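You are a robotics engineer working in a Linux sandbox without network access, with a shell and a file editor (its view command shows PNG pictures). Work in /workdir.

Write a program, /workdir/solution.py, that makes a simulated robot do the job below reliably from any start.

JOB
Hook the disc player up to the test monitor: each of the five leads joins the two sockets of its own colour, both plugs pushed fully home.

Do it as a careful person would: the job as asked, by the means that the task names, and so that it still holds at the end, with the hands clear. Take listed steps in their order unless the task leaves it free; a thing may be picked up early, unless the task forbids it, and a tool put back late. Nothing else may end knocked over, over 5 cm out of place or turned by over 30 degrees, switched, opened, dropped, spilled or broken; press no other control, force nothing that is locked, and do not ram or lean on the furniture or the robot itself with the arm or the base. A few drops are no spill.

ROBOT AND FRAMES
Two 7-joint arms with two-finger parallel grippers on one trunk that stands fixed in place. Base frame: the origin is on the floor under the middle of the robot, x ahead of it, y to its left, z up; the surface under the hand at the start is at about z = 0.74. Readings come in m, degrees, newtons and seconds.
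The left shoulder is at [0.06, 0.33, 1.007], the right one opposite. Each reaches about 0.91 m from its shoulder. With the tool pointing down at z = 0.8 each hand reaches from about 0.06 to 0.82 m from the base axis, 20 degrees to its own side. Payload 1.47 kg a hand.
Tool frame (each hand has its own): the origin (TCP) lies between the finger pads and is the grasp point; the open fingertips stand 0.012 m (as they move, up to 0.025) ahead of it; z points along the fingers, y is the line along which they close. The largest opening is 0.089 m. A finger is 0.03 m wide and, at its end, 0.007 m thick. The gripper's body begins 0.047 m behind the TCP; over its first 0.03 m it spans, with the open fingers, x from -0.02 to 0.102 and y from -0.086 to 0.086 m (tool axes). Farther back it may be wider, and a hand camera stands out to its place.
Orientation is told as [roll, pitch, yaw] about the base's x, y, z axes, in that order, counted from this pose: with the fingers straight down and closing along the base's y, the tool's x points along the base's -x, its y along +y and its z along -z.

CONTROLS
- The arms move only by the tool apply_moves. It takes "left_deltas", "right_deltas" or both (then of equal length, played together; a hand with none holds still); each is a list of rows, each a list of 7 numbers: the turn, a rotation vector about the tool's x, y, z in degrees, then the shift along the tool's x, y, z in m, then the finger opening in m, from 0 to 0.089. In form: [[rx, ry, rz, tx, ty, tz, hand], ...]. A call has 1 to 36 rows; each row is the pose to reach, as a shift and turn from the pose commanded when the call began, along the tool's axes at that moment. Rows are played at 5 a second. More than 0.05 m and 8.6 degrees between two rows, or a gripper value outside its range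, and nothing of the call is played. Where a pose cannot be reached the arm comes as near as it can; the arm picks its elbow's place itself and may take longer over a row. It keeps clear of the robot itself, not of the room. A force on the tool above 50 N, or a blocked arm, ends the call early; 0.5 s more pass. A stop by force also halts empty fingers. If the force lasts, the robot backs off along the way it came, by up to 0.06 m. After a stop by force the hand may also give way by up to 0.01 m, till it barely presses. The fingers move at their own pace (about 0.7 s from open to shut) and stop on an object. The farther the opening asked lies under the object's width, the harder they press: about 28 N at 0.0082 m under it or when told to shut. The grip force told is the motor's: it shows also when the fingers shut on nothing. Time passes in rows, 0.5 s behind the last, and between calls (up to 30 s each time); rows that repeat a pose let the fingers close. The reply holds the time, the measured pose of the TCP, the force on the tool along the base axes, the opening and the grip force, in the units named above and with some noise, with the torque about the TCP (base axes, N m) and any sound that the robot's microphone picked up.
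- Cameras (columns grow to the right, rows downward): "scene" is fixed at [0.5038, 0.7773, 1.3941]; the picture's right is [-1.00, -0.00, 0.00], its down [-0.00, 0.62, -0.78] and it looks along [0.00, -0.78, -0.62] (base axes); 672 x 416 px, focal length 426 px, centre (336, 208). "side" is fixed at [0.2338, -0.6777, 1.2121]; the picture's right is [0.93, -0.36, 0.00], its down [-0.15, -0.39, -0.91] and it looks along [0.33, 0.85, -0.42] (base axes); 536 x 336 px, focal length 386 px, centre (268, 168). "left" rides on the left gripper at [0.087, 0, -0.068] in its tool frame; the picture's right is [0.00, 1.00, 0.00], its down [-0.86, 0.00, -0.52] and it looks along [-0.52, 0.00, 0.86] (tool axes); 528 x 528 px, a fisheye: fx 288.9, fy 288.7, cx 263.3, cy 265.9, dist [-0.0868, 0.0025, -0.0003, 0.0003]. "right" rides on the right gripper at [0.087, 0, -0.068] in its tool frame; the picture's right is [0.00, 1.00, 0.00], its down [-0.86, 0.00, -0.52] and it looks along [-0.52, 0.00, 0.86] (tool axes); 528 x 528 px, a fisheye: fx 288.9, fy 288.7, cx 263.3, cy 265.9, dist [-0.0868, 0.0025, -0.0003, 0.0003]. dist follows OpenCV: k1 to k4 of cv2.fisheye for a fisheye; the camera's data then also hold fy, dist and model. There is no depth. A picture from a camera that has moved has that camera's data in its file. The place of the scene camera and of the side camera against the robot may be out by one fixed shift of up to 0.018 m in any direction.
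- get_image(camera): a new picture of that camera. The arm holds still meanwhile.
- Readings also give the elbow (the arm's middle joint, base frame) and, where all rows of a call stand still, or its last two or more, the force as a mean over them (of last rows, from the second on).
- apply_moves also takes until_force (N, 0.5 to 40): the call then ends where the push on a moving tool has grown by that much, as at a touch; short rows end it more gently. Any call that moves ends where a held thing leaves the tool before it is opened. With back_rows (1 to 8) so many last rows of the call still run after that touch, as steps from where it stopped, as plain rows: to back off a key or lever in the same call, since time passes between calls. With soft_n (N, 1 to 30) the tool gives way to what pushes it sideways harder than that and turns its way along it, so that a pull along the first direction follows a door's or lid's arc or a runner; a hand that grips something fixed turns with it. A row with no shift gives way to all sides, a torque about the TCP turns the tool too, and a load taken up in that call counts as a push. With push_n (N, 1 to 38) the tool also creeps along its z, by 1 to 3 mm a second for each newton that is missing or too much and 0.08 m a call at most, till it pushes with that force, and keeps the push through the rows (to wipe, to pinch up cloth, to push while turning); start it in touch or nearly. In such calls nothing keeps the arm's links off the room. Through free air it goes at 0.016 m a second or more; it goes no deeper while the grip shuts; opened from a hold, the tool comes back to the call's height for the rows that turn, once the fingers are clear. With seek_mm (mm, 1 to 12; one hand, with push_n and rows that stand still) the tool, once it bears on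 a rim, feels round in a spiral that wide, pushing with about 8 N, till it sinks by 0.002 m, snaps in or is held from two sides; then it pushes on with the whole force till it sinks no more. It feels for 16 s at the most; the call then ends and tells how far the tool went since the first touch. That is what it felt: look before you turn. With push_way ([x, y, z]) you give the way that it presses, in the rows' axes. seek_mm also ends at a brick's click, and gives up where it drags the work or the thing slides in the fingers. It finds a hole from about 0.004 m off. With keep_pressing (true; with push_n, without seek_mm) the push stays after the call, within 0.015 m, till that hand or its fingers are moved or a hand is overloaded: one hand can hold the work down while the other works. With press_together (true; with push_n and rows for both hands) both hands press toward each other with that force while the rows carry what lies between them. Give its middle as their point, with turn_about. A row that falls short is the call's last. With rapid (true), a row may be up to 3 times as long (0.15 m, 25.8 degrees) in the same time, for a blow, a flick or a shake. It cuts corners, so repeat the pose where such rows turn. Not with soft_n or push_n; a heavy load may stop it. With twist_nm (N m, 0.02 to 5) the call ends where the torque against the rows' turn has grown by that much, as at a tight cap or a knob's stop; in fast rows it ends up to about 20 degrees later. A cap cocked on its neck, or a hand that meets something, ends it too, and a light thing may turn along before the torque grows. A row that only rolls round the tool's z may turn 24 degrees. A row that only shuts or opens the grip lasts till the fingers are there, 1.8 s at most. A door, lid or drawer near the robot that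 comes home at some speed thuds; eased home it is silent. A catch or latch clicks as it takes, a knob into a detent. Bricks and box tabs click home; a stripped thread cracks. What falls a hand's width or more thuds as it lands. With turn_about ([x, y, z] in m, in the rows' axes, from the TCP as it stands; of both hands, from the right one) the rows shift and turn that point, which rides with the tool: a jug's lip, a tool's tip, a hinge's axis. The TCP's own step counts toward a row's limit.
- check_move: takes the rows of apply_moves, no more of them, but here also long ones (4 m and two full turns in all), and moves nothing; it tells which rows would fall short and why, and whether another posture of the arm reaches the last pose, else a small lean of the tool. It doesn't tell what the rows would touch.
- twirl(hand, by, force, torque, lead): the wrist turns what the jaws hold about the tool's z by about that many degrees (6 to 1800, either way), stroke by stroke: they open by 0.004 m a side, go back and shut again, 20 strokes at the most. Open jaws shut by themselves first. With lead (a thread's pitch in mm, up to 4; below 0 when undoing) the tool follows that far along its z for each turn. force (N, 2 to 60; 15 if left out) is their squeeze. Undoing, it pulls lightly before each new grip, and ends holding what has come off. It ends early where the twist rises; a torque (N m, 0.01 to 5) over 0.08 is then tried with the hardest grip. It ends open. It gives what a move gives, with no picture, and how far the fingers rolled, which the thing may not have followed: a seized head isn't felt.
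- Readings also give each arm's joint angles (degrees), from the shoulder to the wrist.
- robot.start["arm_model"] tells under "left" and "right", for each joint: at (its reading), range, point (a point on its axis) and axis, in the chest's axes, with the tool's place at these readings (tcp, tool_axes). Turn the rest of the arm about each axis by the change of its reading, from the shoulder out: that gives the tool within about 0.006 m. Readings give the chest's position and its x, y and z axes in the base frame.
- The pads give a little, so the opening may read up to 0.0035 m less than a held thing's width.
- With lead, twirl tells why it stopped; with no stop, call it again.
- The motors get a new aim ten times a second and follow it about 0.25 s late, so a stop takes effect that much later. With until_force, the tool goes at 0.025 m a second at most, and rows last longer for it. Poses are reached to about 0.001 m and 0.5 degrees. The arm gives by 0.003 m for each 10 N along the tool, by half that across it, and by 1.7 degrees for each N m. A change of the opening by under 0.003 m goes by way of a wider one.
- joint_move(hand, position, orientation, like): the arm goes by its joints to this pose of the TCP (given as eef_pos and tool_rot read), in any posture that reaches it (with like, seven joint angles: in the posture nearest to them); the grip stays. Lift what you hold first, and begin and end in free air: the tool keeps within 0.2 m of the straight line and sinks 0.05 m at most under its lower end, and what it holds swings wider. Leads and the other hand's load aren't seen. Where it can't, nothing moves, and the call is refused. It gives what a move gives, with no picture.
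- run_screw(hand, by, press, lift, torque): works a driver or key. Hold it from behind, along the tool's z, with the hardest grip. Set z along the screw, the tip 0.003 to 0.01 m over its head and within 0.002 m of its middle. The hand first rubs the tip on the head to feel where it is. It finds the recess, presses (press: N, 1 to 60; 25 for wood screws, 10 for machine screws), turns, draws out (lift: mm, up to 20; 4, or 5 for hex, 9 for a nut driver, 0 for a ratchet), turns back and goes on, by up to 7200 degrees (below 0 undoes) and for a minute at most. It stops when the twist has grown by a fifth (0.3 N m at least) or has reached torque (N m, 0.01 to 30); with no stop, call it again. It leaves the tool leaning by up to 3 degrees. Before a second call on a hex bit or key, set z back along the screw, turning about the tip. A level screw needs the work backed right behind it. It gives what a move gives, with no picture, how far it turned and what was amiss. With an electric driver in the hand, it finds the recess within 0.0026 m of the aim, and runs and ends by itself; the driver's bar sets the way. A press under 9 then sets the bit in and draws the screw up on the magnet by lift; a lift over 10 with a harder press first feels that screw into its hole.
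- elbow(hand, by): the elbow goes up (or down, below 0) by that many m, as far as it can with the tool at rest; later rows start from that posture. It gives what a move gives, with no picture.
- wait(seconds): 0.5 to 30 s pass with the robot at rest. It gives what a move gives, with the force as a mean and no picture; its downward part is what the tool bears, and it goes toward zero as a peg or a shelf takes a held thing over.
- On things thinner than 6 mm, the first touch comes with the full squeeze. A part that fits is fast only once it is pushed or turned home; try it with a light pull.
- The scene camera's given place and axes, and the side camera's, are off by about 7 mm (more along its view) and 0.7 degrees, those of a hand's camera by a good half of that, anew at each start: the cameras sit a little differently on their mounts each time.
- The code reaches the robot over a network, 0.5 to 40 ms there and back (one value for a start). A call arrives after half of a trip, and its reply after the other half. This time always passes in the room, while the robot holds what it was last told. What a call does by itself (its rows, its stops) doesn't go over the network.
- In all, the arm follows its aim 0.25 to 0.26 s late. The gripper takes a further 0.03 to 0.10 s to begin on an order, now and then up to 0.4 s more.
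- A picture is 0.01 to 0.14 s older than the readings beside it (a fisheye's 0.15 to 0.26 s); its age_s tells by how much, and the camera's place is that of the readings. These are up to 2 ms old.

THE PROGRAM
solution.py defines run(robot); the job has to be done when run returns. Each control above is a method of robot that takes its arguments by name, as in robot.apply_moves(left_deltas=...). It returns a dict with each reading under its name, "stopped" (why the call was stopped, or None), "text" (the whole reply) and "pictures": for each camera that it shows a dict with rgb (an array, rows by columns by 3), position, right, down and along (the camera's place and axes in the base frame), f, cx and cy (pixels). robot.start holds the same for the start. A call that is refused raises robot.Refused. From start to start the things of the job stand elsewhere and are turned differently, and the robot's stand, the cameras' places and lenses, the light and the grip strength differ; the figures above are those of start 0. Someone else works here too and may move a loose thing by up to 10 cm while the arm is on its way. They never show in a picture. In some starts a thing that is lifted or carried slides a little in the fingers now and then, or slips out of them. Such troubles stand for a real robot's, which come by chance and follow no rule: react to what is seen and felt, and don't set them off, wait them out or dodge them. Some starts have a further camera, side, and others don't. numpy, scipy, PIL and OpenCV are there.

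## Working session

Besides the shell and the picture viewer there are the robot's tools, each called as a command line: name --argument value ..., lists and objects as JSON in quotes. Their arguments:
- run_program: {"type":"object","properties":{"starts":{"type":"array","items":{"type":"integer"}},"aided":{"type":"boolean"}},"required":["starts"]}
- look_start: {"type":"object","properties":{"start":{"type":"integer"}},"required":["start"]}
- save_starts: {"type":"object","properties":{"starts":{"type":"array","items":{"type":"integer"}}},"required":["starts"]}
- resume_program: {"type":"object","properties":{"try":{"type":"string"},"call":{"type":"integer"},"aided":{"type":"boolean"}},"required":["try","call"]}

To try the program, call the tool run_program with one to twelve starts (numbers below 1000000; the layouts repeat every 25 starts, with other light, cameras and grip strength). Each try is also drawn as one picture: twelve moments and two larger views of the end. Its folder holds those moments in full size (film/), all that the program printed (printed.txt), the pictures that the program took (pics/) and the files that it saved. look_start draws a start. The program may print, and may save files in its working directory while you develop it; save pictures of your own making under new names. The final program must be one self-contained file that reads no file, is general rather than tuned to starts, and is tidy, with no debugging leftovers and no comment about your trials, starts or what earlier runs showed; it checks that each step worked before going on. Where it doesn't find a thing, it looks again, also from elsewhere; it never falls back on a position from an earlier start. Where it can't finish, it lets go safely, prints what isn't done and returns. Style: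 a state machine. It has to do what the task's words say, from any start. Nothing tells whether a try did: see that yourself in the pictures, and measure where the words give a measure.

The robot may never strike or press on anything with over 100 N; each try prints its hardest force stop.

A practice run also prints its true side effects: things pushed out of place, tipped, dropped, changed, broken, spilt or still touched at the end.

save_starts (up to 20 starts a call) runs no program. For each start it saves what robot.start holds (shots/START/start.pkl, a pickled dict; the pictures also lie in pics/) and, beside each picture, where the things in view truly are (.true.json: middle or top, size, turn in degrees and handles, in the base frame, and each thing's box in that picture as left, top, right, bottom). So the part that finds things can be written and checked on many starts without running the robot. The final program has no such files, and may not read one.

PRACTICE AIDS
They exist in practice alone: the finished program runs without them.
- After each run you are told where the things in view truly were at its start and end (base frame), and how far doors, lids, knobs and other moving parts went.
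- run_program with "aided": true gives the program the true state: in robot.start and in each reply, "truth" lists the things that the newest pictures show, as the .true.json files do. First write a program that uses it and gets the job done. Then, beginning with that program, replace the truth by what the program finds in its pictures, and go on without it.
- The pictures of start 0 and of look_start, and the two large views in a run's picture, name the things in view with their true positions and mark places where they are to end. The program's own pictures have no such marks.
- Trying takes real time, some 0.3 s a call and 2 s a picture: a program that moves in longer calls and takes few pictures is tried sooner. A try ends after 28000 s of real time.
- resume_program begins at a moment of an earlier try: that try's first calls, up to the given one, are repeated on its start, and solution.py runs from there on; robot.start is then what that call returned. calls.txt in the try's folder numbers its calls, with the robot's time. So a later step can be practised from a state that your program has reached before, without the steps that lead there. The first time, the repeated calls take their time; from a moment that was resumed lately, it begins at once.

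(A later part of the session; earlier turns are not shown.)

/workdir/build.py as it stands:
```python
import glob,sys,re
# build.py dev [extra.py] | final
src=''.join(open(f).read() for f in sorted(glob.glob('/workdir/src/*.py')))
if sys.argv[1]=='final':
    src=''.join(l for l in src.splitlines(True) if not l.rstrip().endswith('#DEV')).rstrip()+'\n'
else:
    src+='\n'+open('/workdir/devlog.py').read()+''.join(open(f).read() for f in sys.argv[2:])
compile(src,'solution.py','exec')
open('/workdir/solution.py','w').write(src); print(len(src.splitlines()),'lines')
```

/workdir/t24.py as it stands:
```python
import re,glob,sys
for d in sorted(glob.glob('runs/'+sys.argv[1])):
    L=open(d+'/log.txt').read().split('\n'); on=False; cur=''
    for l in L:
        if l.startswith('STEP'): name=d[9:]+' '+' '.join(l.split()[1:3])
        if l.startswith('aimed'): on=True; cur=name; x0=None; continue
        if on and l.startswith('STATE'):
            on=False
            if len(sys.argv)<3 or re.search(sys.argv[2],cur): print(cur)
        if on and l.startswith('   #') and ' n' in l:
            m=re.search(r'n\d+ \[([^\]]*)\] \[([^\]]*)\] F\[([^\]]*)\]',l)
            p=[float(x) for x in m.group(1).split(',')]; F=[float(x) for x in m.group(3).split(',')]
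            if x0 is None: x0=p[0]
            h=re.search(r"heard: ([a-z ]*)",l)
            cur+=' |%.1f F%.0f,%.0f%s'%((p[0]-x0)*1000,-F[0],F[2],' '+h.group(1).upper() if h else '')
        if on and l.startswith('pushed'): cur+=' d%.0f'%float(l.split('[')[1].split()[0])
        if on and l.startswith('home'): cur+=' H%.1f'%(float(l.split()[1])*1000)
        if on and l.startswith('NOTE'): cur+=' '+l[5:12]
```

View /workdir/v/a.png

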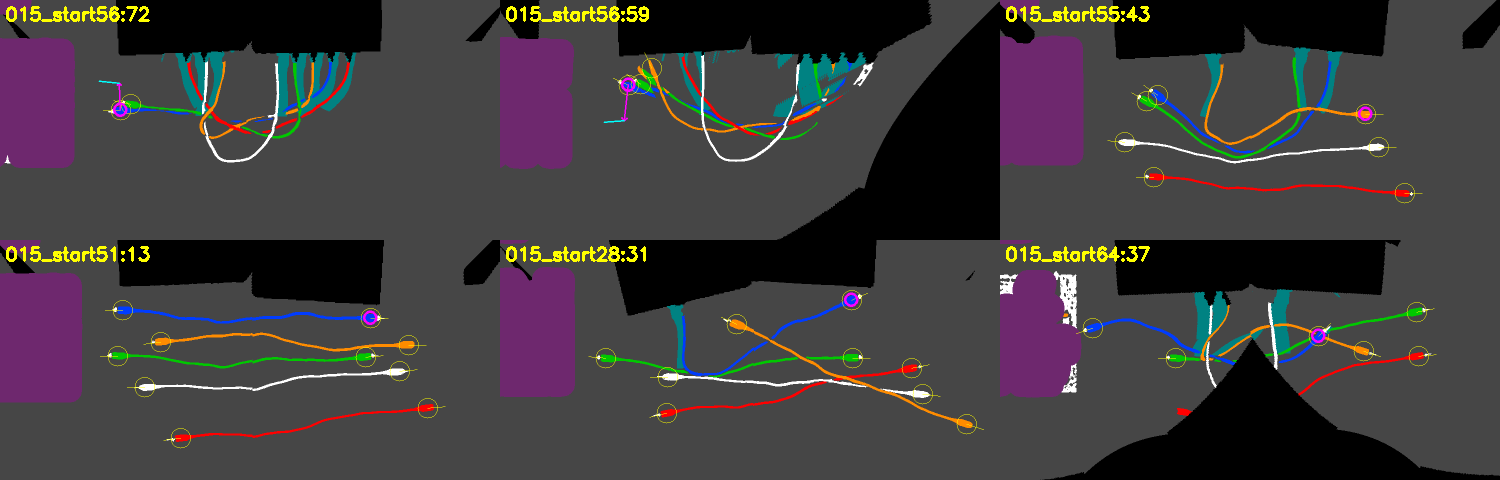

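resume_program --try "015_start55" --call 193 --aided true

```text
start 55: the program ran to its end; ended at 469 s after 55 calls; force stops 0; side effects: none; picture: runs/016_start55/film.png
truly, at the start (base frame, m): red phono lead middle [0.424, 0.102, 0.743]; red plug middle [0.444, 0.352, 0.746], turned 7.0 degrees; red plug middle [0.409, -0.149, 0.746], turned 11.0 degrees; white phono lead middle [0.503, 0.155, 0.743]; white plug middle [0.511, 0.407, 0.746], turned 14.0 degrees; white plug middle [0.501, -0.096, 0.746], turned 10.0 degrees; green phono lead middle [0.565, 0.077, 0.744]; green plug middle [0.575, 0.328, 0.746], turned 0.0 degrees; green plug middle [0.575, -0.174, 0.746], turned -179.0 degrees; orange phono lead middle [0.56, 0.188, 0.743]; orange plug middle [0.546, 0.43, 0.746], turned 145.0 degrees; orange plug middle [0.599, -0.055, 0.746], turned 140.0 degrees; blue phono lead middle [0.644, 0.16, 0.743]; blue plug middle [0.659, 0.411, 0.746], turned 8.0 degrees; blue plug middle [0.635, -0.091, 0.746], turned 17.0 degrees; blue damper middle [0.503, 0.526, 0.753], turned -90.0 degrees
truly, at the end (base frame, m): red phono lead middle [0.424, 0.102, 0.743]; red plug middle [0.444, 0.352, 0.746], turned 7.0 degrees; red plug middle [0.409, -0.149, 0.746], turned 11.0 degrees; white phono lead middle [0.49, 0.158, 0.743]; white plug middle [0.511, 0.407, 0.746], turned 12.0 degrees; white plug middle [0.501, -0.093, 0.747], turned 6.0 degrees; green phono lead middle [0.546, 0.177, 0.748]; green plug middle [0.603, 0.376, 0.747], turned 144.0 degrees; green plug middle [0.694, 0.052, 0.772], turned 80.0 degrees; orange phono lead middle [0.572, 0.161, 0.754]; orange plug middle [0.685, 0.233, 0.772], turned -170.0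 degrees; orange plug middle [0.69, 0.019, 0.772], turned 84.0 degrees; blue phono lead middle [0.579, 0.158, 0.756]; blue plug middle [0.677, 0.331, 0.772], turned 108.0 degrees; blue plug middle [0.686, -0.014, 0.772], turned 80.0 degrees; blue damper middle [0.503, 0.526, 0.753], turned -90.0 degrees
Not done: the red lead is not home in the player.
Not done: the red lead is not home in the monitor.
Not done: the green lead is not home in the player.
Not done: the white lead is not home in the player.
Not done: the white lead is not home in the monitor.
sim 468.9 real 980 {'FIND_UNITS': 1, 'PLAN': 3, 'TAKE_PLUG': 2, 'CARRY': 2, 'INSERT': 2, 'RELEASE': 2}
```

```bash
cd /workdir; python3 lg.py '016_start55' | cut -c1-200; python3 t11.py 016 | cut -c1-200; python3 t24.py '016*'; grep -n -A9 '^room' runs/016_start55/log.txt | cut -c1-170 | head -24
```

```text
#1 v1 blue l 0.608 0.342 0.746 48 0.000 -0.000 (21,046,) L0.1F3 v3 d6 seat -0.79/0.96
#28 v6 orange r 0.580 -0.074 0.746 -72 8 10 (25,067,) L2.1F5 v8 d8 seat -0.26/0.96
runs/016_start55 ['units [(array([0.6905, 0.2989, 0.7719]), 3.5, False), (array([0.703 , 0.0178, 0.7719]), -6.2, True)]']
  3 l blu w 0.0126 roll  -0 err [ 2.6 -0.2 -0. ] tilt 90 | pick err [0.8 2.8 0.8] 90 [5.9, 0.6, -0.3]
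  8 r ora w 0.0128 roll  10 err [-1.  -0.1  0.5] tilt 89 | pick err [-0.9 -0.3  0.8] 90 [8.0, -0.2, 0.1]
start55 blue left |0.0 F1,0 d6 |0.6 F8,0 |4.6 F7,3 SNAP |6.1 F13,4 H6.1
start55 orange right |0.0 F-0,-1 d8 |0.4 F8,2 |4.3 F9,3 SNAP |5.7 F12,5 H5.7
13:room (0.021, 0.0046, 0.0)
14-   #6 t=387.9 apply  l n2 [0.6048, 0.3387, 0.8102] [-0.2, -0.1, 47.4] F[-0.4, -0.1, 0.4] w0.0207 
15-   #7 t=389.4 apply {'until_force': 6} l n5 [0.6047, 0.3408, 0.7889] [-0.1, 0.0, 47.5] F[0.4, -0.3, 0.1] w0.0207 
16-   #8 t=390.9 apply {'until_force': 6} l n5 [0.6056, 0.34, 0.7708] [-0.1, 0.0, 47.5] F[0.2, -0.2, 0.9] w0.0207 
17-   #9 t=392.1 apply  l n3 [0.6042, 0.3404, 0.77] [-0.1, -0.1, 47.5] F[-0.12, 0.39, -0.17] w0.0207 
18-   #10 t=393.4 apply  l n3 [0.6042, 0.3404, 0.7699] [-0.1, -0.1, 47.5] F[-0.19, -0.31, 0.23] w0.0126 
19-   #11 t=395.1 apply  l n6 [0.6049, 0.3401, 0.7653] [-0.1, -0.1, 47.5] F[-1.01, -0.06, 3.4] w0.0126 
20-NOTE level 0.1 F3
21-   #12 t=395.8 apply  l n1 [0.6049, 0.3401, 0.7653] [-0.1, -0.1, 47.5] F[-1.7, -0.4, 4.4] w0.0126 
22-   #13 t=397.2 apply  l n3 [0.605, 0.3401, 0.7653] [-0.1, -0.1, 47.5] F[-1.64, 0.02, 4.62] w0.0126 
--
56:room (0.025, 0.0067, 0.0)
57-   #33 t=430.4 apply  r n2 [0.5771, -0.0675, 0.8112] [0.1, -8.2, -72.8] F[-0.5, 0.9, 0.3] w0.0254 
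58-   #34 t=431.8 apply {'until_force': 6} r n4 [0.5773, -0.0655, 0.7928] [0.1, -8.2, -72.9] F[-0.7, -0.2, -0.3] w0.0254 
59-   #35 t=433.5 apply {'until_force': 6} r n6 [0.5771, -0.0667, 0.7713] [0.1, -8.2, -72.8] F[-0.4, 0.3, 1.3] w0.0254 
60-   #36 t=434.6 apply  r n3 [0.5773, -0.0666, 0.7716] [0.1, -8.2, -72.8] F[0.09, 0.0, -0.07] w0.0254 
61-   #37 t=435.9 apply  r n3 [0.5771, -0.0666, 0.7716] [0.1, -8.2, -73.2] F[0.03, -0.07, 0.15] w0.0128 
62-   #38 t=437.6 apply  r n6 [0.5796, -0.0655, 0.7671] [0.2, -8.1, -73.2] F[-0.93, -0.04, 5.48] w0.0128 
63-NOTE level 2.1 F5
64-   #39 t=438.4 apply  r n1 [0.5795, -0.0656, 0.7672] [0.4, -8.0, -73.3] F[0.1, 1.2, 3.8] w0.0128 
65-   #40 t=439.7 apply  r n3 [0.579, -0.0655, 0.7671] [0.5, -8.0, -73.4] F[1.22, 0.25, 4.43] w0.0128 
```

```bash
cd /workdir && python3 build.py dev
```

```text
1720 lines
```

run_program --starts '[55,56,53,59,60,62,63,65,66,67,69,70]' --aided true

```text
start 55: the program ran to its end; ended at 644 s after 364 calls; force stops 0; side effects: none; picture: runs/017_start55/film.png
truly, at the start (base frame, m): red phono lead middle [0.424, 0.102, 0.743]; red plug middle [0.444, 0.352, 0.746], turned 7.0 degrees; red plug middle [0.409, -0.149, 0.746], turned 11.0 degrees; white phono lead middle [0.503, 0.155, 0.743]; white plug middle [0.511, 0.407, 0.746], turned 14.0 degrees; white plug middle [0.501, -0.096, 0.746], turned 10.0 degrees; green phono lead middle [0.565, 0.077, 0.744]; green plug middle [0.575, 0.328, 0.746], turned 0.0 degrees; green plug middle [0.575, -0.174, 0.746], turned -179.0 degrees; orange phono lead middle [0.56, 0.188, 0.743]; orange plug middle [0.546, 0.43, 0.746], turned 145.0 degrees; orange plug middle [0.599, -0.055, 0.746], turned 140.0 degrees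; blue phono lead middle [0.644, 0.16, 0.743]; blue plug middle [0.659, 0.411, 0.746], turned 8.0 degrees; blue plug middle [0.635, -0.091, 0.746], turned 17.0 degrees; blue damper middle [0.503, 0.526, 0.753], turned -90.0 degrees
truly, at the end (base frame, m): red phono lead middle [0.575, 0.132, 0.761]; red plug middle [0.674, 0.302, 0.772], turned -74.0 degrees; red plug middle [0.681, -0.045, 0.772], turned -38.0 degrees; white phono lead middle [0.557, 0.184, 0.755]; white plug middle [0.676, 0.269, 0.772], turned -164.0 degrees; white plug middle [0.697, 0.086, 0.772], turned -93.0 degrees; green phono lead middle [0.572, 0.206, 0.754]; green plug middle [0.671, 0.368, 0.772], turned -88.0 degrees; green plug middle [0.693, 0.053, 0.772], turned -95.0 degrees; orange phono lead middle [0.572, 0.143, 0.756]; orange plug middle [0.677, 0.236, 0.772], turned 128.0 degrees; orange plug middle [0.689, 0.021, 0.772], turned 83.0 degrees; blue phono lead middle [0.55, 0.143, 0.748]; blue plug middle [0.615, 0.344, 0.747], turned 137.0 degrees; blue plug middle [0.685, -0.012, 0.772], turned 81.0 degrees; blue damper middle [0.503, 0.526, 0.753], turned -90.0 degrees
Not done: the blue lead is not home in the player.
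sim 644.2 real 1470 {'FIND_UNITS': 1, 'CALIBRATE': 1, 'PLAN': 15, 'TAKE_CABLE': 1, 'LAY_DOWN': 2, 'TAKE_PLUG': 10, 'CARRY': 10, 'INSERT': 10, 'RELEASE': 10, 'RESEAT': 1, 'CHECK': 4}

start 56: the program ran to its end; ended at 544 s after 296 calls; force stops 0; side effects: none; picture: runs/017_start56/film.png
truly, at the start (base frame, m): red phono lead middle [0.48, -0.077, 0.743]; red plug middle [0.457, 0.174, 0.746], turned 17.0 degrees; red plug middle [0.508, -0.327, 0.746], turned 21.0 degrees; white phono lead middle [0.438, -0.11, 0.743]; white plug middle [0.419, 0.141, 0.746], turned 24.0 degrees; white plug middle [0.461, -0.36, 0.746], turned 19.0 degrees; green phono lead middle [0.641, -0.129, 0.746]; green plug middle [0.622, 0.122, 0.746], turned -178.0 degrees; green plug middle [0.643, -0.381, 0.746], turned -2.0 degrees; orange phono lead middle [0.634, -0.021, 0.743]; orange plug middle [0.67, 0.228, 0.746], turned -4.0 degrees; orange plug middle [0.608, -0.272, 0.746], turned -33.0 degrees; blue phono lead middle [0.617, -0.028, 0.744]; blue plug middle [0.63, 0.216, 0.746], turned 140.0 degrees; blue plug middle [0.638, -0.275, 0.746], turned 177.0 degrees
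truly, at the end (base frame, m): red phono lead middle [0.585, -0.041, 0.755]; red plug middle [0.69, 0.124, 0.772], turned 111.0 degrees; red plug middle [0.69, -0.209, 0.772], turned -24.0 degrees; white phono lead middle [0.56, 0.016, 0.757]; white plug middle [0.692, 0.092, 0.772], turned -97.0 degrees; white plug middle [0.689, -0.077, 0.772], turned 31.0 degrees; green phono lead middle [0.58, 0.028, 0.758]; green plug middle [0.686, 0.19, 0.772], turned 77.0 degrees; green plug middle [0.689, -0.11, 0.772], turned 91.0 degrees; orange phono lead middle [0.587, -0.022, 0.753]; orange plug middle [0.694, 0.059, 0.772], turned -87.0 degrees; orange plug middle [0.689, -0.143, 0.772], turned 91.0 degrees; blue phono lead middle [0.586, -0.006, 0.754]; blue plug middle [0.687, 0.157, 0.772], turned 124.0 degrees; blue plug middle [0.69, -0.176, 0.772], turned 86.0 degrees; blue damper middle [0.503, 0.376, 0.753], turned -90.0 degrees
All five leads are home at both ends.
sim 543.5 real 1244 {'FIND_UNITS': 1, 'CALIBRATE': 1, 'PLAN': 11, 'TAKE_PLUG': 10, 'CARRY': 10, 'INSERT': 10, 'RELEASE': 10, 'CHECK': 1}

start 53: the program ran to its end; ended at 603 s after 334 calls; force stops 0; side effects: none; picture: runs/017_start53/film.png
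truly, at the start (base frame, m): red phono lead middle [0.474, 0.015, 0.743]; red plug middle [0.432, 0.262, 0.746], turned 19.0 degrees; red plug middle [0.522, -0.231, 0.746], turned 24.0 degrees; white phono lead middle [0.493, 0.001, 0.744]; white plug middle [0.506, 0.253, 0.746], turned 176.0 degrees; white plug middle [0.471, -0.249, 0.746], turned -4.0 degrees; green phono lead middle [0.54, 0.135, 0.743]; green plug middle [0.542, 0.386, 0.746], turned 17.0 degrees; green plug middle [0.543, -0.117, 0.746], turned 13.0 degrees; orange phono lead middle [0.683, 0.204, 0.743]; orange plug middle [0.752, 0.445, 0.746], turned -80.0 degrees; orange plug middle [0.616, -0.038, 0.747], turned 75.0 degrees; blue phono lead middle [0.652, 0.003, 0.743]; blue plug middle [0.622, 0.253, 0.746], turned 16.0 degrees; blue plug middle [0.687, -0.246, 0.746], turned 24.0 degrees; blue damper middle [0.503, 0.476, 0.753], turned -90.0 degrees
truly, at the end (base frame, m): red phono lead middle [0.582, 0.088, 0.761]; red plug middle [0.678, 0.262, 0.772], turned 92.0 degrees; red plug middle [0.679, -0.094, 0.772], turned 12.0 degrees; white phono lead middle [0.555, 0.13, 0.753]; white plug middle [0.676, 0.229, 0.772], turned -93.0 degrees; white plug middle [0.687, 0.037, 0.772], turned -92.0 degrees; green phono lead middle [0.577, 0.172, 0.754]; green plug middle [0.681, 0.328, 0.772], turned 124.0 degrees; green plug middle [0.685, 0.005, 0.772], turned 85.0 degrees; orange phono lead middle [0.554, 0.094, 0.754]; orange plug middle [0.675, 0.196, 0.772], turned -93.0 degrees; orange plug middle [0.683, -0.028, 0.772], turned -4.0 degrees; blue phono lead middle [0.585, 0.121, 0.753]; blue plug middle [0.679, 0.294, 0.772], turned 96.0 degrees; blue plug middle [0.681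, -0.061, 0.772], turned 84.0 degrees; blue damper middle [0.503, 0.476, 0.753], turned -90.0 degrees
All five leads are home at both ends.
sim 603.0 real 1480 {'FIND_UNITS': 1, 'CALIBRATE': 1, 'PLAN': 12, 'TAKE_PLUG': 11, 'CARRY': 10, 'INSERT': 10, 'RELEASE': 10, 'LAY_DOWN': 2, 'TIP_UNIT': 1, 'CHECK': 1}

start 59: the program ran to its end; ended at 616 s after 326 calls; force stops 0; side effects: none; picture: runs/017_start59/film.png
truly, at the start (base frame, m): red phono lead middle [0.436, 0.029, 0.743]; red plug middle [0.473, 0.278, 0.746], turned 3.0 degrees; red plug middle [0.405, -0.22, 0.746], turned 7.0 degrees; white phono lead middle [0.479, -0.051, 0.743]; white plug middle [0.522, 0.197, 0.746], turned 10.0 degrees; white plug middle [0.442, -0.3, 0.746], turned 5.0 degrees; green phono lead middle [0.651, -0.033, 0.743]; green plug middle [0.65, 0.219, 0.746], turned 18.0 degrees; green plug middle [0.657, -0.284, 0.746], turned 13.0 degrees; orange phono lead middle [0.562, 0.017, 0.744]; orange plug middle [0.607, 0.261, 0.746], turned 0.0 degrees; orange plug middle [0.559, -0.233, 0.746], turned 9.0 degrees; blue phono lead middle [0.589, 0.061, 0.743]; blue plug middle [0.561, 0.31, 0.746], turned 17.0 degrees; blue plug middle [0.622, -0.188, 0.746], turned 21.0 degrees
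truly, at the end (base frame, m): red phono lead middle [0.592, 0.016, 0.756]; red plug middle [0.685, 0.187, 0.772], turned -80.0 degrees; red plug middle [0.699, -0.16, 0.772], turned -47.0 degrees; white phono lead middle [0.578, 0.062, 0.759]; white plug middle [0.691, 0.155, 0.772], turned 100.0 degrees; white plug middle [0.699, -0.028, 0.772], turned 89.0 degrees; green phono lead middle [0.563, 0.052, 0.757]; green plug middle [0.665, 0.167, 0.749], turned 34.0 degrees; green plug middle [0.699, -0.061, 0.772], turned -6.0 degrees; orange phono lead middle [0.581, 0.027, 0.76]; orange plug middle [0.696, 0.122, 0.772], turned 99.0 degrees; orange plug middle [0.699, -0.094, 0.772], turned 90.0 degrees; blue phono lead middle [0.59, 0.045, 0.751]; blue plug middle [0.68, 0.22, 0.772], turned -96.0 degrees; blue plug middle [0.699, -0.127, 0.772], turned -14.0 degrees; blue damper middle [0.503, 0.426, 0.753], turned -90.0 degrees
Not done: the green lead is not home in the player.
sim 616.4 real 1417 {'FIND_UNITS': 1, 'CALIBRATE': 1, 'PLAN': 15, 'TAKE_PLUG': 9, 'CARRY': 9, 'INSERT': 9, 'RELEASE': 9, 'TAKE_CABLE': 2, 'LAY_DOWN': 2, 'CHECK': 4}

start 60: the program ran to its end; ended at 523 s after 296 calls; force stops 0; side effects: none; picture: runs/017_start60/film.png
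truly, at the start (base frame, m): red phono lead middle [0.43, 0.064, 0.743]; red plug middle [0.429, 0.314, 0.746], turned 9.0 degrees; red plug middle [0.445, -0.187, 0.746], turned 19.0 degrees; white phono lead middle [0.438, 0.029, 0.744]; white plug middle [0.496, 0.273, 0.746], turned 169.0 degrees; white plug middle [0.398, -0.219, 0.746], turned 1.0 degrees; green phono lead middle [0.572, 0.026, 0.743]; green plug middle [0.559, 0.277, 0.746], turned 18.0 degrees; green plug middle [0.59, -0.225, 0.746], turned 14.0 degrees; orange phono lead middle [0.591, 0.149, 0.743]; orange plug middle [0.583, 0.401, 0.746], turned 12.0 degrees; orange plug middle [0.603, -0.102, 0.746], turned 21.0 degrees; blue phono lead middle [0.639, 0.087, 0.743]; blue plug middle [0.628, 0.338, 0.746], turned 14.0 degrees; blue plug middle [0.655, -0.164, 0.746], turned 23.0 degrees; blue damper middle [0.503, 0.476, 0.753], turned -90.0 degrees
truly, at the end (base frame, m): red phono lead middle [0.572, 0.067, 0.76]; red plug middle [0.664, 0.235, 0.772], turned -101.0 degrees; red plug middle [0.684, -0.104, 0.772], turned 76.0 degrees; white phono lead middle [0.543, 0.115, 0.754]; white plug middle [0.663, 0.202, 0.772], turned 89.0 degrees; white plug middle [0.682, 0.028, 0.772], turned 89.0 degrees; green phono lead middle [0.574, 0.13, 0.755]; green plug middle [0.666, 0.301, 0.772], turned 88.0 degrees; green plug middle [0.683, -0.005, 0.772], turned 90.0 degrees; orange phono lead middle [0.548, 0.082, 0.754]; orange plug middle [0.661, 0.169, 0.772], turned -115.0 degrees; orange plug middle [0.683, -0.038, 0.772], turned -27.0 degrees; blue phono lead middle [0.574, 0.1, 0.754]; blue plug middle [0.665, 0.268, 0.772], turned 115.0 degrees; blue plug middle [0.683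, -0.071, 0.772], turned 59.0 degrees; blue damper middle [0.503, 0.476, 0.753], turned -90.0 degrees
All five leads are home at both ends.
sim 523.3 real 1189 {'FIND_UNITS': 1, 'CALIBRATE': 1, 'PLAN': 11, 'TAKE_PLUG': 10, 'CARRY': 10, 'INSERT': 10, 'RELEASE': 10, 'CHECK': 1}

start 62: the program ran to its end; ended at 526 s after 297 calls; force stops 0; side effects: none; picture: runs/017_start62/film.png
truly, at the start (base frame, m): red phono lead middle [0.456, -0.03, 0.743]; red plug middle [0.488, 0.219, 0.746], turned 4.0 degrees; red plug middle [0.428, -0.28, 0.746], turned 8.0 degrees; white phono lead middle [0.544, -0.035, 0.743]; white plug middle [0.553, 0.216, 0.746], turned 13.0 degrees; white plug middle [0.54, -0.287, 0.746], turned 9.0 degrees; green phono lead middle [0.594, -0.018, 0.743]; green plug middle [0.592, 0.234, 0.746], turned 20.0 degrees; green plug middle [0.59, -0.269, 0.746], turned 8.0 degrees; orange phono lead middle [0.623, 0.059, 0.743]; orange plug middle [0.625, 0.311, 0.746], turned 13.0 degrees; orange plug middle [0.624, -0.192, 0.746], turned 21.0 degrees; blue phono lead middle [0.694, -0.02, 0.743]; blue plug middle [0.677, 0.231, 0.746], turned 15.0 degrees; blue plug middle [0.716, -0.271, 0.746], turned 24.0 degrees
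truly, at the end (base frame, m): red phono lead middle [0.615, 0.016, 0.76]; red plug middle [0.73, 0.181, 0.772], turned 171.0 degrees; red plug middle [0.707, -0.155, 0.772], turned -77.0 degrees; white phono lead middle [0.589, 0.061, 0.753]; white plug middle [0.732, 0.148, 0.772], turned -173.0 degrees; white plug middle [0.705, -0.023, 0.772], turned 79.0 degrees; green phono lead middle [0.604, 0.098, 0.754]; green plug middle [0.726, 0.247, 0.772], turned 152.0 degrees; green plug middle [0.706, -0.056, 0.772], turned 90.0 degrees; orange phono lead middle [0.609, 0.029, 0.753]; orange plug middle [0.735, 0.115, 0.772], turned 94.0 degrees; orange plug middle [0.706, -0.089, 0.772], turned -101.0 degrees; blue phono lead middle [0.616, 0.048, 0.751]; blue plug middle [0.728, 0.214, 0.772], turned 124.0 degrees; blue plug middle [0.707, -0.122, 0.772], turned -84.0 degrees; blue damper middle [0.553, 0.426, 0.753], turned -90.0 degrees
All five leads are home at both ends.
sim 526.2 real 1174 {'FIND_UNITS': 1, 'CALIBRATE': 1, 'PLAN': 11, 'TAKE_PLUG': 10, 'CARRY': 10, 'INSERT': 10, 'RELEASE': 10, 'CHECK': 1}

start 63: the program ran to its end; ended at 598 s after 329 calls; force stops 0; side effects: none; picture: runs/017_start63/film.png
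truly, at the start (base frame, m): red phono lead middle [0.437, -0.117, 0.743]; red plug middle [0.397, 0.131, 0.746], turned 21.0 degrees; red plug middle [0.482, -0.365, 0.746], turned 25.0 degrees; white phono lead middle [0.491, 0.038, 0.743]; white plug middle [0.497, 0.289, 0.746], turned 18.0 degrees; white plug middle [0.491, -0.214, 0.746], turned 14.0 degrees; green phono lead middle [0.557, -0.101, 0.743]; green plug middle [0.537, 0.149, 0.746], turned 13.0 degrees; green plug middle [0.581, -0.35, 0.746], turned 18.0 degrees; orange phono lead middle [0.59, -0.072, 0.744]; orange plug middle [0.584, 0.178, 0.746], turned 14.0 degrees; orange plug middle [0.543, -0.317, 0.746], turned 38.0 degrees; blue phono lead middle [0.665, -0.039, 0.743]; blue plug middle [0.646, 0.212, 0.746], turned 16.0 degrees; blue plug middle [0.689, -0.289, 0.746], turned 25.0 degrees; blue damper middle [0.503, 0.376, 0.753], turned -90.0 degrees
truly, at the end (base frame, m): red phono lead middle [0.598, -0.032, 0.757]; red plug middle [0.693, 0.145, 0.772], turned 132.0 degrees; red plug middle [0.702, -0.206, 0.772], turned -70.0 degrees; white phono lead middle [0.57, 0.017, 0.753]; white plug middle [0.695, 0.112, 0.772], turned -175.0 degrees; white plug middle [0.702, -0.074, 0.772], turned -60.0 degrees; green phono lead middle [0.592, 0.041, 0.752]; green plug middle [0.688, 0.211, 0.772], turned -109.0 degrees; green plug middle [0.702, -0.107, 0.772], turned -23.0 degrees; orange phono lead middle [0.61, -0.031, 0.752]; orange plug middle [0.698, 0.079, 0.772], turned 94.0 degrees; orange plug middle [0.702, -0.14, 0.772], turned -107.0 degrees; blue phono lead middle [0.603, 0.005, 0.753]; blue plug middle [0.691, 0.178, 0.772], turned -177.0 degrees; blue plug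 middle [0.702, -0.173, 0.772], turned -89.0 degrees; blue damper middle [0.503, 0.376, 0.753], turned -90.0 degrees
All five leads are home at both ends.
sim 597.8 real 1374 {'FIND_UNITS': 1, 'CALIBRATE': 1, 'PLAN': 13, 'TAKE_CABLE': 2, 'LAY_DOWN': 2, 'TAKE_PLUG': 10, 'CARRY': 10, 'INSERT': 10, 'RELEASE': 10, 'CHECK': 1}

start 65: the program ran to its end; ended at 555 s after 300 calls; force stops 0; side effects: none; picture: runs/017_start65/film.png
truly, at the start (base frame, m): red phono lead middle [0.406, 0.041, 0.743]; red plug middle [0.346, 0.285, 0.746], turned 25.0 degrees; red plug middle [0.471, -0.203, 0.746], turned 29.0 degrees; white phono lead middle [0.535, 0.001, 0.743]; white plug middle [0.522, 0.252, 0.746], turned 23.0 degrees; white plug middle [0.553, -0.25, 0.746], turned 18.0 degrees; green phono lead middle [0.64, -0.019, 0.744]; green plug middle [0.656, 0.229, 0.746], turned 11.0 degrees; green plug middle [0.633, -0.269, 0.746], turned 6.0 degrees; orange phono lead middle [0.565, 0.127, 0.743]; orange plug middle [0.548, 0.378, 0.746], turned 14.0 degrees; orange plug middle [0.587, -0.124, 0.746], turned 23.0 degrees; blue phono lead middle [0.643, 0.119, 0.743]; blue plug middle [0.631, 0.36, 0.746], turned 137.0 degrees; blue plug middle [0.663, -0.122, 0.746], turned 156.0 degrees; blue damper middle [0.503, 0.476, 0.753], turned -90.0 degrees
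truly, at the end (base frame, m): red phono lead middle [0.595, 0.078, 0.761]; red plug middle [0.703, 0.24, 0.772], turned -96.0 degrees; red plug middle [0.697, -0.093, 0.772], turned -165.0 degrees; white phono lead middle [0.592, 0.088, 0.755]; white plug middle [0.702, 0.207, 0.772], turned -89.0 degrees; white plug middle [0.697, 0.039, 0.772], turned 165.0 degrees; green phono lead middle [0.592, 0.146, 0.751]; green plug middle [0.703, 0.306, 0.772], turned -90.0 degrees; green plug middle [0.697, 0.006, 0.772], turned 82.0 degrees; orange phono lead middle [0.573, 0.08, 0.754]; orange plug middle [0.703, 0.174, 0.772], turned 154.0 degrees; orange plug middle [0.697, -0.027, 0.772], turned 86.0 degrees; blue phono lead middle [0.602, 0.119, 0.752]; blue plug middle [0.702, 0.273, 0.772], turned -98.0 degrees; blue plug middle [0.697, -0.06, 0.772], turned -74.0 degrees; blue damper middle [0.503, 0.476, 0.753], turned -90.0 degrees
All five leads are home at both ends.
sim 554.5 real 1303 {'FIND_UNITS': 1, 'CALIBRATE': 1, 'PLAN': 11, 'TAKE_PLUG': 10, 'CARRY': 10, 'INSERT': 10, 'RELEASE': 10, 'CHECK': 1}

start 66: the program ran to its end; ended at 533 s after 296 calls; force stops 0; side effects: none; picture: runs/017_start66/film.png
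truly, at the start (base frame, m): red phono lead middle [0.422, -0.021, 0.743]; red plug middle [0.442, 0.229, 0.746], turned 7.0 degrees; red plug middle [0.407, -0.272, 0.746], turned 11.0 degrees; white phono lead middle [0.476, 0.075, 0.743]; white plug middle [0.462, 0.326, 0.746], turned 18.0 degrees; white plug middle [0.496, -0.176, 0.746], turned 14.0 degrees; green phono lead middle [0.588, -0.021, 0.743]; green plug middle [0.571, 0.23, 0.746], turned 89.0 degrees; green plug middle [0.61, -0.272, 0.746], turned 15.0 degrees; orange phono lead middle [0.561, 0.052, 0.743]; orange plug middle [0.594, 0.302, 0.746], turned 0.0 degrees; orange plug middle [0.533, -0.198, 0.746], turned 10.0 degrees; blue phono lead middle [0.637, 0.072, 0.743]; blue plug middle [0.64, 0.324, 0.746], turned 11.0 degrees; blue plug middle [0.639, -0.179, 0.746], turned 20.0 degrees; blue damper middle [0.503, 0.426, 0.753], turned -90.0 degrees
truly, at the end (base frame, m): red phono lead middle [0.555, 0.033, 0.759]; red plug middle [0.659, 0.195, 0.772], turned -86.0 degrees; red plug middle [0.66, -0.143, 0.772], turned 10.0 degrees; white phono lead middle [0.539, 0.08, 0.754]; white plug middle [0.658, 0.162, 0.772], turned 174.0 degrees; white plug middle [0.68, -0.012, 0.772], turned 79.0 degrees; green phono lead middle [0.569, 0.097, 0.756]; green plug middle [0.66, 0.261, 0.772], turned 90.0 degrees; green plug middle [0.675, -0.045, 0.772], turned -111.0 degrees; orange phono lead middle [0.547, 0.053, 0.753]; orange plug middle [0.657, 0.129, 0.772], turned -82.0 degrees; orange plug middle [0.67, -0.078, 0.772], turned 41.0 degrees; blue phono lead middle [0.565, 0.07, 0.754]; blue plug middle [0.659, 0.228, 0.772], turned -91.0 degrees; blue plug middle [0.665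, -0.11, 0.772], turned -98.0 degrees; blue damper middle [0.503, 0.426, 0.753], turned -90.0 degrees
All five leads are home at both ends.
sim 532.8 real 1176 {'FIND_UNITS': 1, 'CALIBRATE': 1, 'PLAN': 11, 'TAKE_PLUG': 10, 'CARRY': 10, 'INSERT': 10, 'RELEASE': 10, 'CHECK': 1}

start 67: the program ran to its end; ended at 526 s after 296 calls; force stops 0; side effects: none; picture: runs/017_start67/film.png
truly, at the start (base frame, m): red phono lead middle [0.426, 0.037, 0.744]; red plug middle [0.414, 0.288, 0.746], turned -178.0 degrees; red plug middle [0.438, -0.215, 0.746], turned 3.0 degrees; white phono lead middle [0.437, -0.029, 0.743]; white plug middle [0.361, 0.21, 0.746], turned -161.0 degrees; white plug middle [0.475, -0.274, 0.746], turned 3.0 degrees; green phono lead middle [0.518, 0.033, 0.743]; green plug middle [0.497, 0.283, 0.746], turned 22.0 degrees; green plug middle [0.544, -0.218, 0.746], turned 18.0 degrees; orange phono lead middle [0.631, -0.018, 0.743]; orange plug middle [0.607, 0.229, 0.746], turned 10.0 degrees; orange plug middle [0.675, -0.265, 0.746], turned 102.0 degrees; blue phono lead middle [0.607, 0.055, 0.744]; blue plug middle [0.641, 0.303, 0.746], turned -1.0 degrees; blue plug middle [0.615, -0.193, 0.746], turned 151.0 degrees; blue damper middle [0.503, 0.426, 0.753], turned -90.0 degrees
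truly, at the end (base frame, m): red phono lead middle [0.595, 0.019, 0.762]; red plug middle [0.682, 0.193, 0.772], turned -92.0 degrees; red plug middle [0.702, -0.156, 0.772], turned -90.0 degrees; white phono lead middle [0.562, 0.074, 0.756]; white plug middle [0.681, 0.161, 0.772], turned -131.0 degrees; white plug middle [0.702, -0.024, 0.772], turned 89.0 degrees; green phono lead middle [0.586, 0.103, 0.756]; green plug middle [0.685, 0.259, 0.772], turned 88.0 degrees; green plug middle [0.702, -0.057, 0.772], turned 88.0 degrees; orange phono lead middle [0.568, 0.029, 0.752]; orange plug middle [0.68, 0.128, 0.772], turned -128.0 degrees; orange plug middle [0.702, -0.09, 0.772], turned -8.0 degrees; blue phono lead middle [0.595, 0.053, 0.754]; blue plug middle [0.684, 0.226, 0.772], turned 88.0 degrees; blue plug middle [0.702, -0.123, 0.772], turned 89.0 degrees; blue damper middle [0.503, 0.426, 0.753], turned -90.0 degrees
All five leads are home at both ends.
sim 526.4 real 1201 {'FIND_UNITS': 1, 'CALIBRATE': 1, 'PLAN': 11, 'TAKE_PLUG': 10, 'CARRY': 10, 'INSERT': 10, 'RELEASE': 10, 'CHECK': 1}

start 69: the program ran to its end; ended at 605 s after 341 calls; force stops 0; side effects: none; picture: runs/017_start69/film.png
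truly, at the start (base frame, m): red phono lead middle [0.425, 0.068, 0.743]; red plug middle [0.46, 0.317, 0.746], turned 3.0 degrees; red plug middle [0.394, -0.182, 0.746], turned 7.0 degrees; white phono lead middle [0.469, 0.062, 0.743]; white plug middle [0.508, 0.311, 0.746], turned 6.0 degrees; white plug middle [0.436, -0.187, 0.746], turned 2.0 degrees; green phono lead middle [0.542, 0.131, 0.743]; green plug middle [0.545, 0.383, 0.746], turned 17.0 degrees; green plug middle [0.544, -0.12, 0.746], turned 13.0 degrees; orange phono lead middle [0.663, 0.061, 0.743]; orange plug middle [0.655, 0.313, 0.746], turned 12.0 degrees; orange plug middle [0.675, -0.19, 0.746], turned 21.0 degrees; blue phono lead middle [0.621, 0.142, 0.743]; blue plug middle [0.614, 0.393, 0.746], turned 13.0 degrees; blue plug middle [0.633, -0.109, 0.746], turned 22.0 degrees; blue damper middle [0.503, 0.526, 0.753], turned -90.0 degrees
truly, at the end (base frame, m): red phono lead middle [0.58, 0.102, 0.76]; red plug middle [0.687, 0.266, 0.772], turned -27.0 degrees; red plug middle [0.688, -0.062, 0.772], turned -60.0 degrees; white phono lead middle [0.558, 0.154, 0.754]; white plug middle [0.689, 0.233, 0.772], turned 97.0 degrees; white plug middle [0.686, 0.07, 0.772], turned 88.0 degrees; green phono lead middle [0.572, 0.174, 0.753]; green plug middle [0.682, 0.332, 0.772], turned 121.0 degrees; green plug middle [0.688, 0.037, 0.772], turned 88.0 degrees; orange phono lead middle [0.567, 0.128, 0.754]; orange plug middle [0.691, 0.2, 0.772], turned 95.0 degrees; orange plug middle [0.688, 0.004, 0.772], turned 87.0 degrees; blue phono lead middle [0.581, 0.136, 0.753]; blue plug middle [0.684, 0.299, 0.772], turned 126.0 degrees; blue plug middle [0.688, -0.029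, 0.772], turned 88.0 degrees; blue damper middle [0.503, 0.526, 0.753], turned -90.0 degrees
All five leads are home at both ends.
sim 604.8 real 1311 {'FIND_UNITS': 1, 'CALIBRATE': 1, 'PLAN': 12, 'TAKE_PLUG': 10, 'CARRY': 10, 'INSERT': 10, 'RELEASE': 12, 'TAKE_CABLE': 1, 'LAY_DOWN': 1, 'RESEAT': 2, 'CHECK': 1}

start 70: the program ran to its end; ended at 544 s after 298 calls; force stops 0; side effects: none; picture: runs/017_start70/film.png
truly, at the start (base frame, m): red phono lead middle [0.505, -0.015, 0.744]; red plug middle [0.474, 0.228, 0.746], turned 150.0 degrees; red plug middle [0.566, -0.256, 0.746], turned -172.0 degrees; white phono lead middle [0.444, 0.031, 0.743]; white plug middle [0.452, 0.282, 0.746], turned 13.0 degrees; white plug middle [0.44, -0.221, 0.746], turned 9.0 degrees; green phono lead middle [0.514, 0.039, 0.744]; green plug middle [0.553, 0.286, 0.746], turned 6.0 degrees; green plug middle [0.477, -0.21, 0.746], turned 173.0 degrees; orange phono lead middle [0.533, 0.082, 0.743]; orange plug middle [0.495, 0.328, 0.746], turned 121.0 degrees; orange plug middle [0.569, -0.163, 0.746], turned 30.0 degrees; blue phono lead middle [0.656, -0.007, 0.743]; blue plug middle [0.627, 0.242, 0.746], turned 18.0 degrees; blue plug middle [0.691, -0.256, 0.746], turned 27.0 degrees; blue damper middle [0.503, 0.476, 0.753], turned -90.0 degrees
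truly, at the end (base frame, m): red phono lead middle [0.584, 0.065, 0.759]; red plug middle [0.689, 0.231, 0.772], turned -87.0 degrees; red plug middle [0.681, -0.11, 0.772], turned -93.0 degrees; white phono lead middle [0.563, 0.132, 0.754]; white plug middle [0.691, 0.198, 0.772], turned -126.0 degrees; white plug middle [0.688, 0.022, 0.772], turned 85.0 degrees; green phono lead middle [0.578, 0.134, 0.754]; green plug middle [0.686, 0.297, 0.772], turned -88.0 degrees; green plug middle [0.685, -0.011, 0.772], turned -93.0 degrees; orange phono lead middle [0.567, 0.085, 0.755]; orange plug middle [0.693, 0.165, 0.772], turned -148.0 degrees; orange plug middle [0.684, -0.044, 0.772], turned 87.0 degrees; blue phono lead middle [0.584, 0.096, 0.752]; blue plug middle [0.688, 0.264, 0.772], turned 153.0 degrees; blue plug middle [0.682, -0.077, 0.772], turned -52.0 degrees; blue damper middle [0.503, 0.476, 0.753], turned -90.0 degrees
All five leads are home at both ends.
sim 544.0 real 1251 {'FIND_UNITS': 1, 'CALIBRATE': 1, 'PLAN': 11, 'TAKE_PLUG': 10, 'CARRY': 10, 'INSERT': 10, 'RELEASE': 10, 'CHECK': 1}
```

```bash
cd /workdir; for s in 55 59; do echo == $s; python3 lg.py "017_start$s" | cut -c1-190; done; for s in 53 63 69; do echo == $s; python3 lg.py "017_start$s" | grep -v '^#[0-9]* v[0-9]* [a-z]* [lr] [-0-9. ]*([0-9,.]*) L[-0-9.F]* v[0-9]* d[5-9] seat [-0-9./]*$' | cut -c1-250; done
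```

```text
== 55

#22 v13 blue l 0.643 0.304 0.745 74 0.000 0.000 CABLE TO 0.533 0.218 74 LAY_DOWN
#35 v16 blue r 0.644 -0.128 0.747 -96 0.000 10 (25,046,) L-0.8F5 v18 d5 seat -0.53/0.96
#63 v21 green r 0.576 -0.172 0.747 -90 8 10 (25,067,) L1.6F4 v23 d5 seat -0.54/0.97
#90 v26 orange l 0.546 0.428 0.747 78 0.000 -0.000 (25,046,) L-0.3F4 v28 d6 seat -0.19/0.96
#117 v31 orange r 0.596 -0.062 0.747 -96 8 10 (25,067,) L2.5F5 v33 d1 d6 <NOTE no snap [-12.6   2.1   5. ] #142 v33> <NOTE no snap [-9.3  1.3  4.2] #143 v33> <NOTE no snap [-8.3  1.4  5.3] #
#154 v35 orange r 0.550 -0.074 0.747 -126 8 10 (25,067,) L1.1F7 v37 d1 d8 seat -1.29/0.95
#184 v40 white r 0.502 -0.092 0.747 -78 12 15 (25,077,) L2.2F4 v42 d-0 d6 <NOTE no snap [-21.   -5.6   4.1] #207 v42> <NOTE no snap [-17.2  -4.3   2.1] #208 v42> <NOTE no snap [-13.2  -5.2  
#229 v47 white l 0.521 0.430 0.747 66 0.000 -0.000 (25,046,) L-0.4F4 v49 d7 seat 0.27/0.96
#256 v52 red r 0.410 -0.149 0.747 -96 0.000 0.000 (25,046,) L-1.1F7 v54 d-2 d6 seat -0.66/0.97
#286 v57 green l 0.585 0.369 0.747 66 0.000 0.000 (25,046,) L-0.8F3 v59 d5 seat -0.35/0.97
#312 v62 red l 0.445 0.347 0.747 102 0.000 -0.000 (25,046,) L-0.8F5 v64 d5 seat -0.64/0.96 CHECK seat -0.32/0.97 seat -0.63/0.96 seat -0.26/0.97 seat -136.18/0.0 seat -1.1/0.96 seat -0.6/0.9
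== 59

#22 v13 green r 0.658 -0.281 0.747 -90 0.000 0.000 (25,046,) L-0.4F3 v15 d8 seat -0.75/0.96
#50 v18 green l 0.647 0.230 0.745 64 0.000 0.000 CABLE TO 0.625 0.135 82 LAY_DOWN
#63 v21 blue r 0.623 -0.187 0.747 -84 0.000 0.000 (25,046,) L-0.3F4 v23 d7 seat -1.2/0.95
#90 v26 orange r 0.549 -0.237 0.747 -78 0.000 0.000 (25,046,) L0.1F4 v28 d8 seat -0.43/0.97
#117 v31 orange l 0.593 0.259 0.747 66 0.000 -0.000 (25,046,) L2.3F8 v33 d7 seat -0.67/0.96
#144 v36 white r 0.442 -0.305 0.747 -96 0.000 10 (25,046,) L-0.2F4 v38 d8 seat -0.42/0.97
#171 v41 white l 0.545 0.265 0.747 54 0.000 -0.000 (25,046,) L-0.8F4 v43 d7 seat -0.51/0.97
#199 v46 red r 0.406 -0.218 0.747 -96 0.000 0.000 (25,046,) L-1.0F4 v48 d8 seat -0.75/0.96
#228 v51 blue l 0.568 0.287 0.747 102 0.000 -0.000 (25,046,) L-1.0F5 v53 d7 seat -0.81/0.96 miss1@v56 miss1@v58
#260 v60 green l 0.513 0.084 0.745 46 0.000 0.000 CABLE TO 0.384 0.029 46 LAY_DOWN
#275 v63 red l 0.467 0.223 0.747 96 0.000 -0.000 (25,046,) L-1.0F4 v65 d7 seat -0.11/0.96 CHECK seat 1.38/0.95 seat -0.78/0.96 seat -132.44/0.0 seat 0.62/0.96 seat -0.91/0.95 seat -0.97/0.96
== 53

#50 v18 orange r 0.602 -0.030 0.747 -114 0.000 0.000 TO 0.395 -0.325 -114 (25,046,) L2.6F8 LAY_DOWN TIP_UNIT <NOTE lifted [  2.75  -1.31 -10.05] #69 v20> LAY_DOWN
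#137 v34 white r 0.471 -0.253 0.747 -96 8 10 (25,067,) L1.2F4 v36 d0 d8 seat -0.54/0.96
#164 v39 red r 0.523 -0.233 0.747 -78 0.000 0.000 (25,046,) L-0.6F7 v41 d2 d8 seat -0.55/0.97
#304 v64 red l 0.430 0.282 0.747 96 0.000 -0.000 (25,046,) L-0.7F6 v66 d6 seat -0.5/0.97 CHECK seat -0.31/0.97 seat -0.51/0.96 seat 0.07/0.97 seat 1.17/0.96 seat -0.5/0.96 seat -0.98/0.96 seat 0.13/0.96 seat 0.08/0.96 seat -0.04/0.96 seat -2.12/0.93
== 63
 <unit not located #20 v12>
#22 v13 blue l 0.655 -0.011 0.745 105 0.000 0.000 CABLE TO 0.545 -0.099 105 LAY_DOWN
#39 v16 blue r 0.704 -0.325 0.747 -42 0.000 0.000 (25,046,) L-1.1F4 v18 d-2 d6 seat -1.18/0.96
#93 v26 green r 0.584 -0.351 0.747 -84 0.000 0.000 (25,046,) L-1.1F4 v28 d-4 d4 seat -0.74/0.97
#148 v36 white r 0.488 -0.215 0.747 -78 0.000 0.000 (21,046,) L-1.0F3 v38 d1 d10 seat -0.88/0.96
#203 v46 blue l 0.583 0.066 0.745 10 0.000 0.000 CABLE TO 0.445 0.042 10 LAY_DOWN
#299 v64 white l 0.458 0.223 0.747 78 0.000 -0.000 (25,046,) L-1.1F4 v66 d6 seat -0.63/0.96 CHECK seat -0.27/0.96 seat -0.45/0.96 seat 0.42/0.96 seat 1.31/0.96 seat -0.35/0.96 seat -1.21/0.96 seat -0.73/0.97 seat -0.18/0.97 seat -0.58/0.96 seat -1.5/
== 69

#49 v18 orange l 0.645 0.215 0.743 64 0.000 0.000 CABLE TO 0.534 0.130 64 LAY_DOWN
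#64 v21 orange l 0.625 0.261 0.746 36 0.000 -0.000 (25,046,) L3.9F11 v23 d2 d2 !STOP(#85) <NOTE sought [ 7.3773 -1.0206  1.3272] #85 v23> d7 <NOTE no snap [-4.6 -3.   3.8] #89 v23> <NOTE no snap [ 3.7 -3.9  0.7] #90 v23> seat 5.65/0.98 RESEAT seat 3.
#119 v30 white r 0.435 -0.193 0.746 -96 8 10 (25,067,) L2.5F11 v32 d-1 d-0 !STOP(#140) <NOTE sought [10.9276 -0.9821 -0.5442] #140 v32> d11 seat 0.92/0.97
#202 v45 green r 0.545 -0.122 0.746 -96 8 10 (25,067,) L2.6F5 v47 d-2 d8 seat 0.41/0.96
#311 v65 red l 0.465 0.324 0.746 96 0.000 -0.000 (25,046,) L0.5F9 v67 d7 seat -0.21/0.97 CHECK seat -0.13/0.97 seat 0.04/0.96 seat 0.85/0.96 seat 1.65/0.96 seat 0.49/0.97 seat -0.92/0.96 seat 0.3/0.96 seat 0.12/0.97 seat -0.89/0.96 seat 0.18/0.95
```

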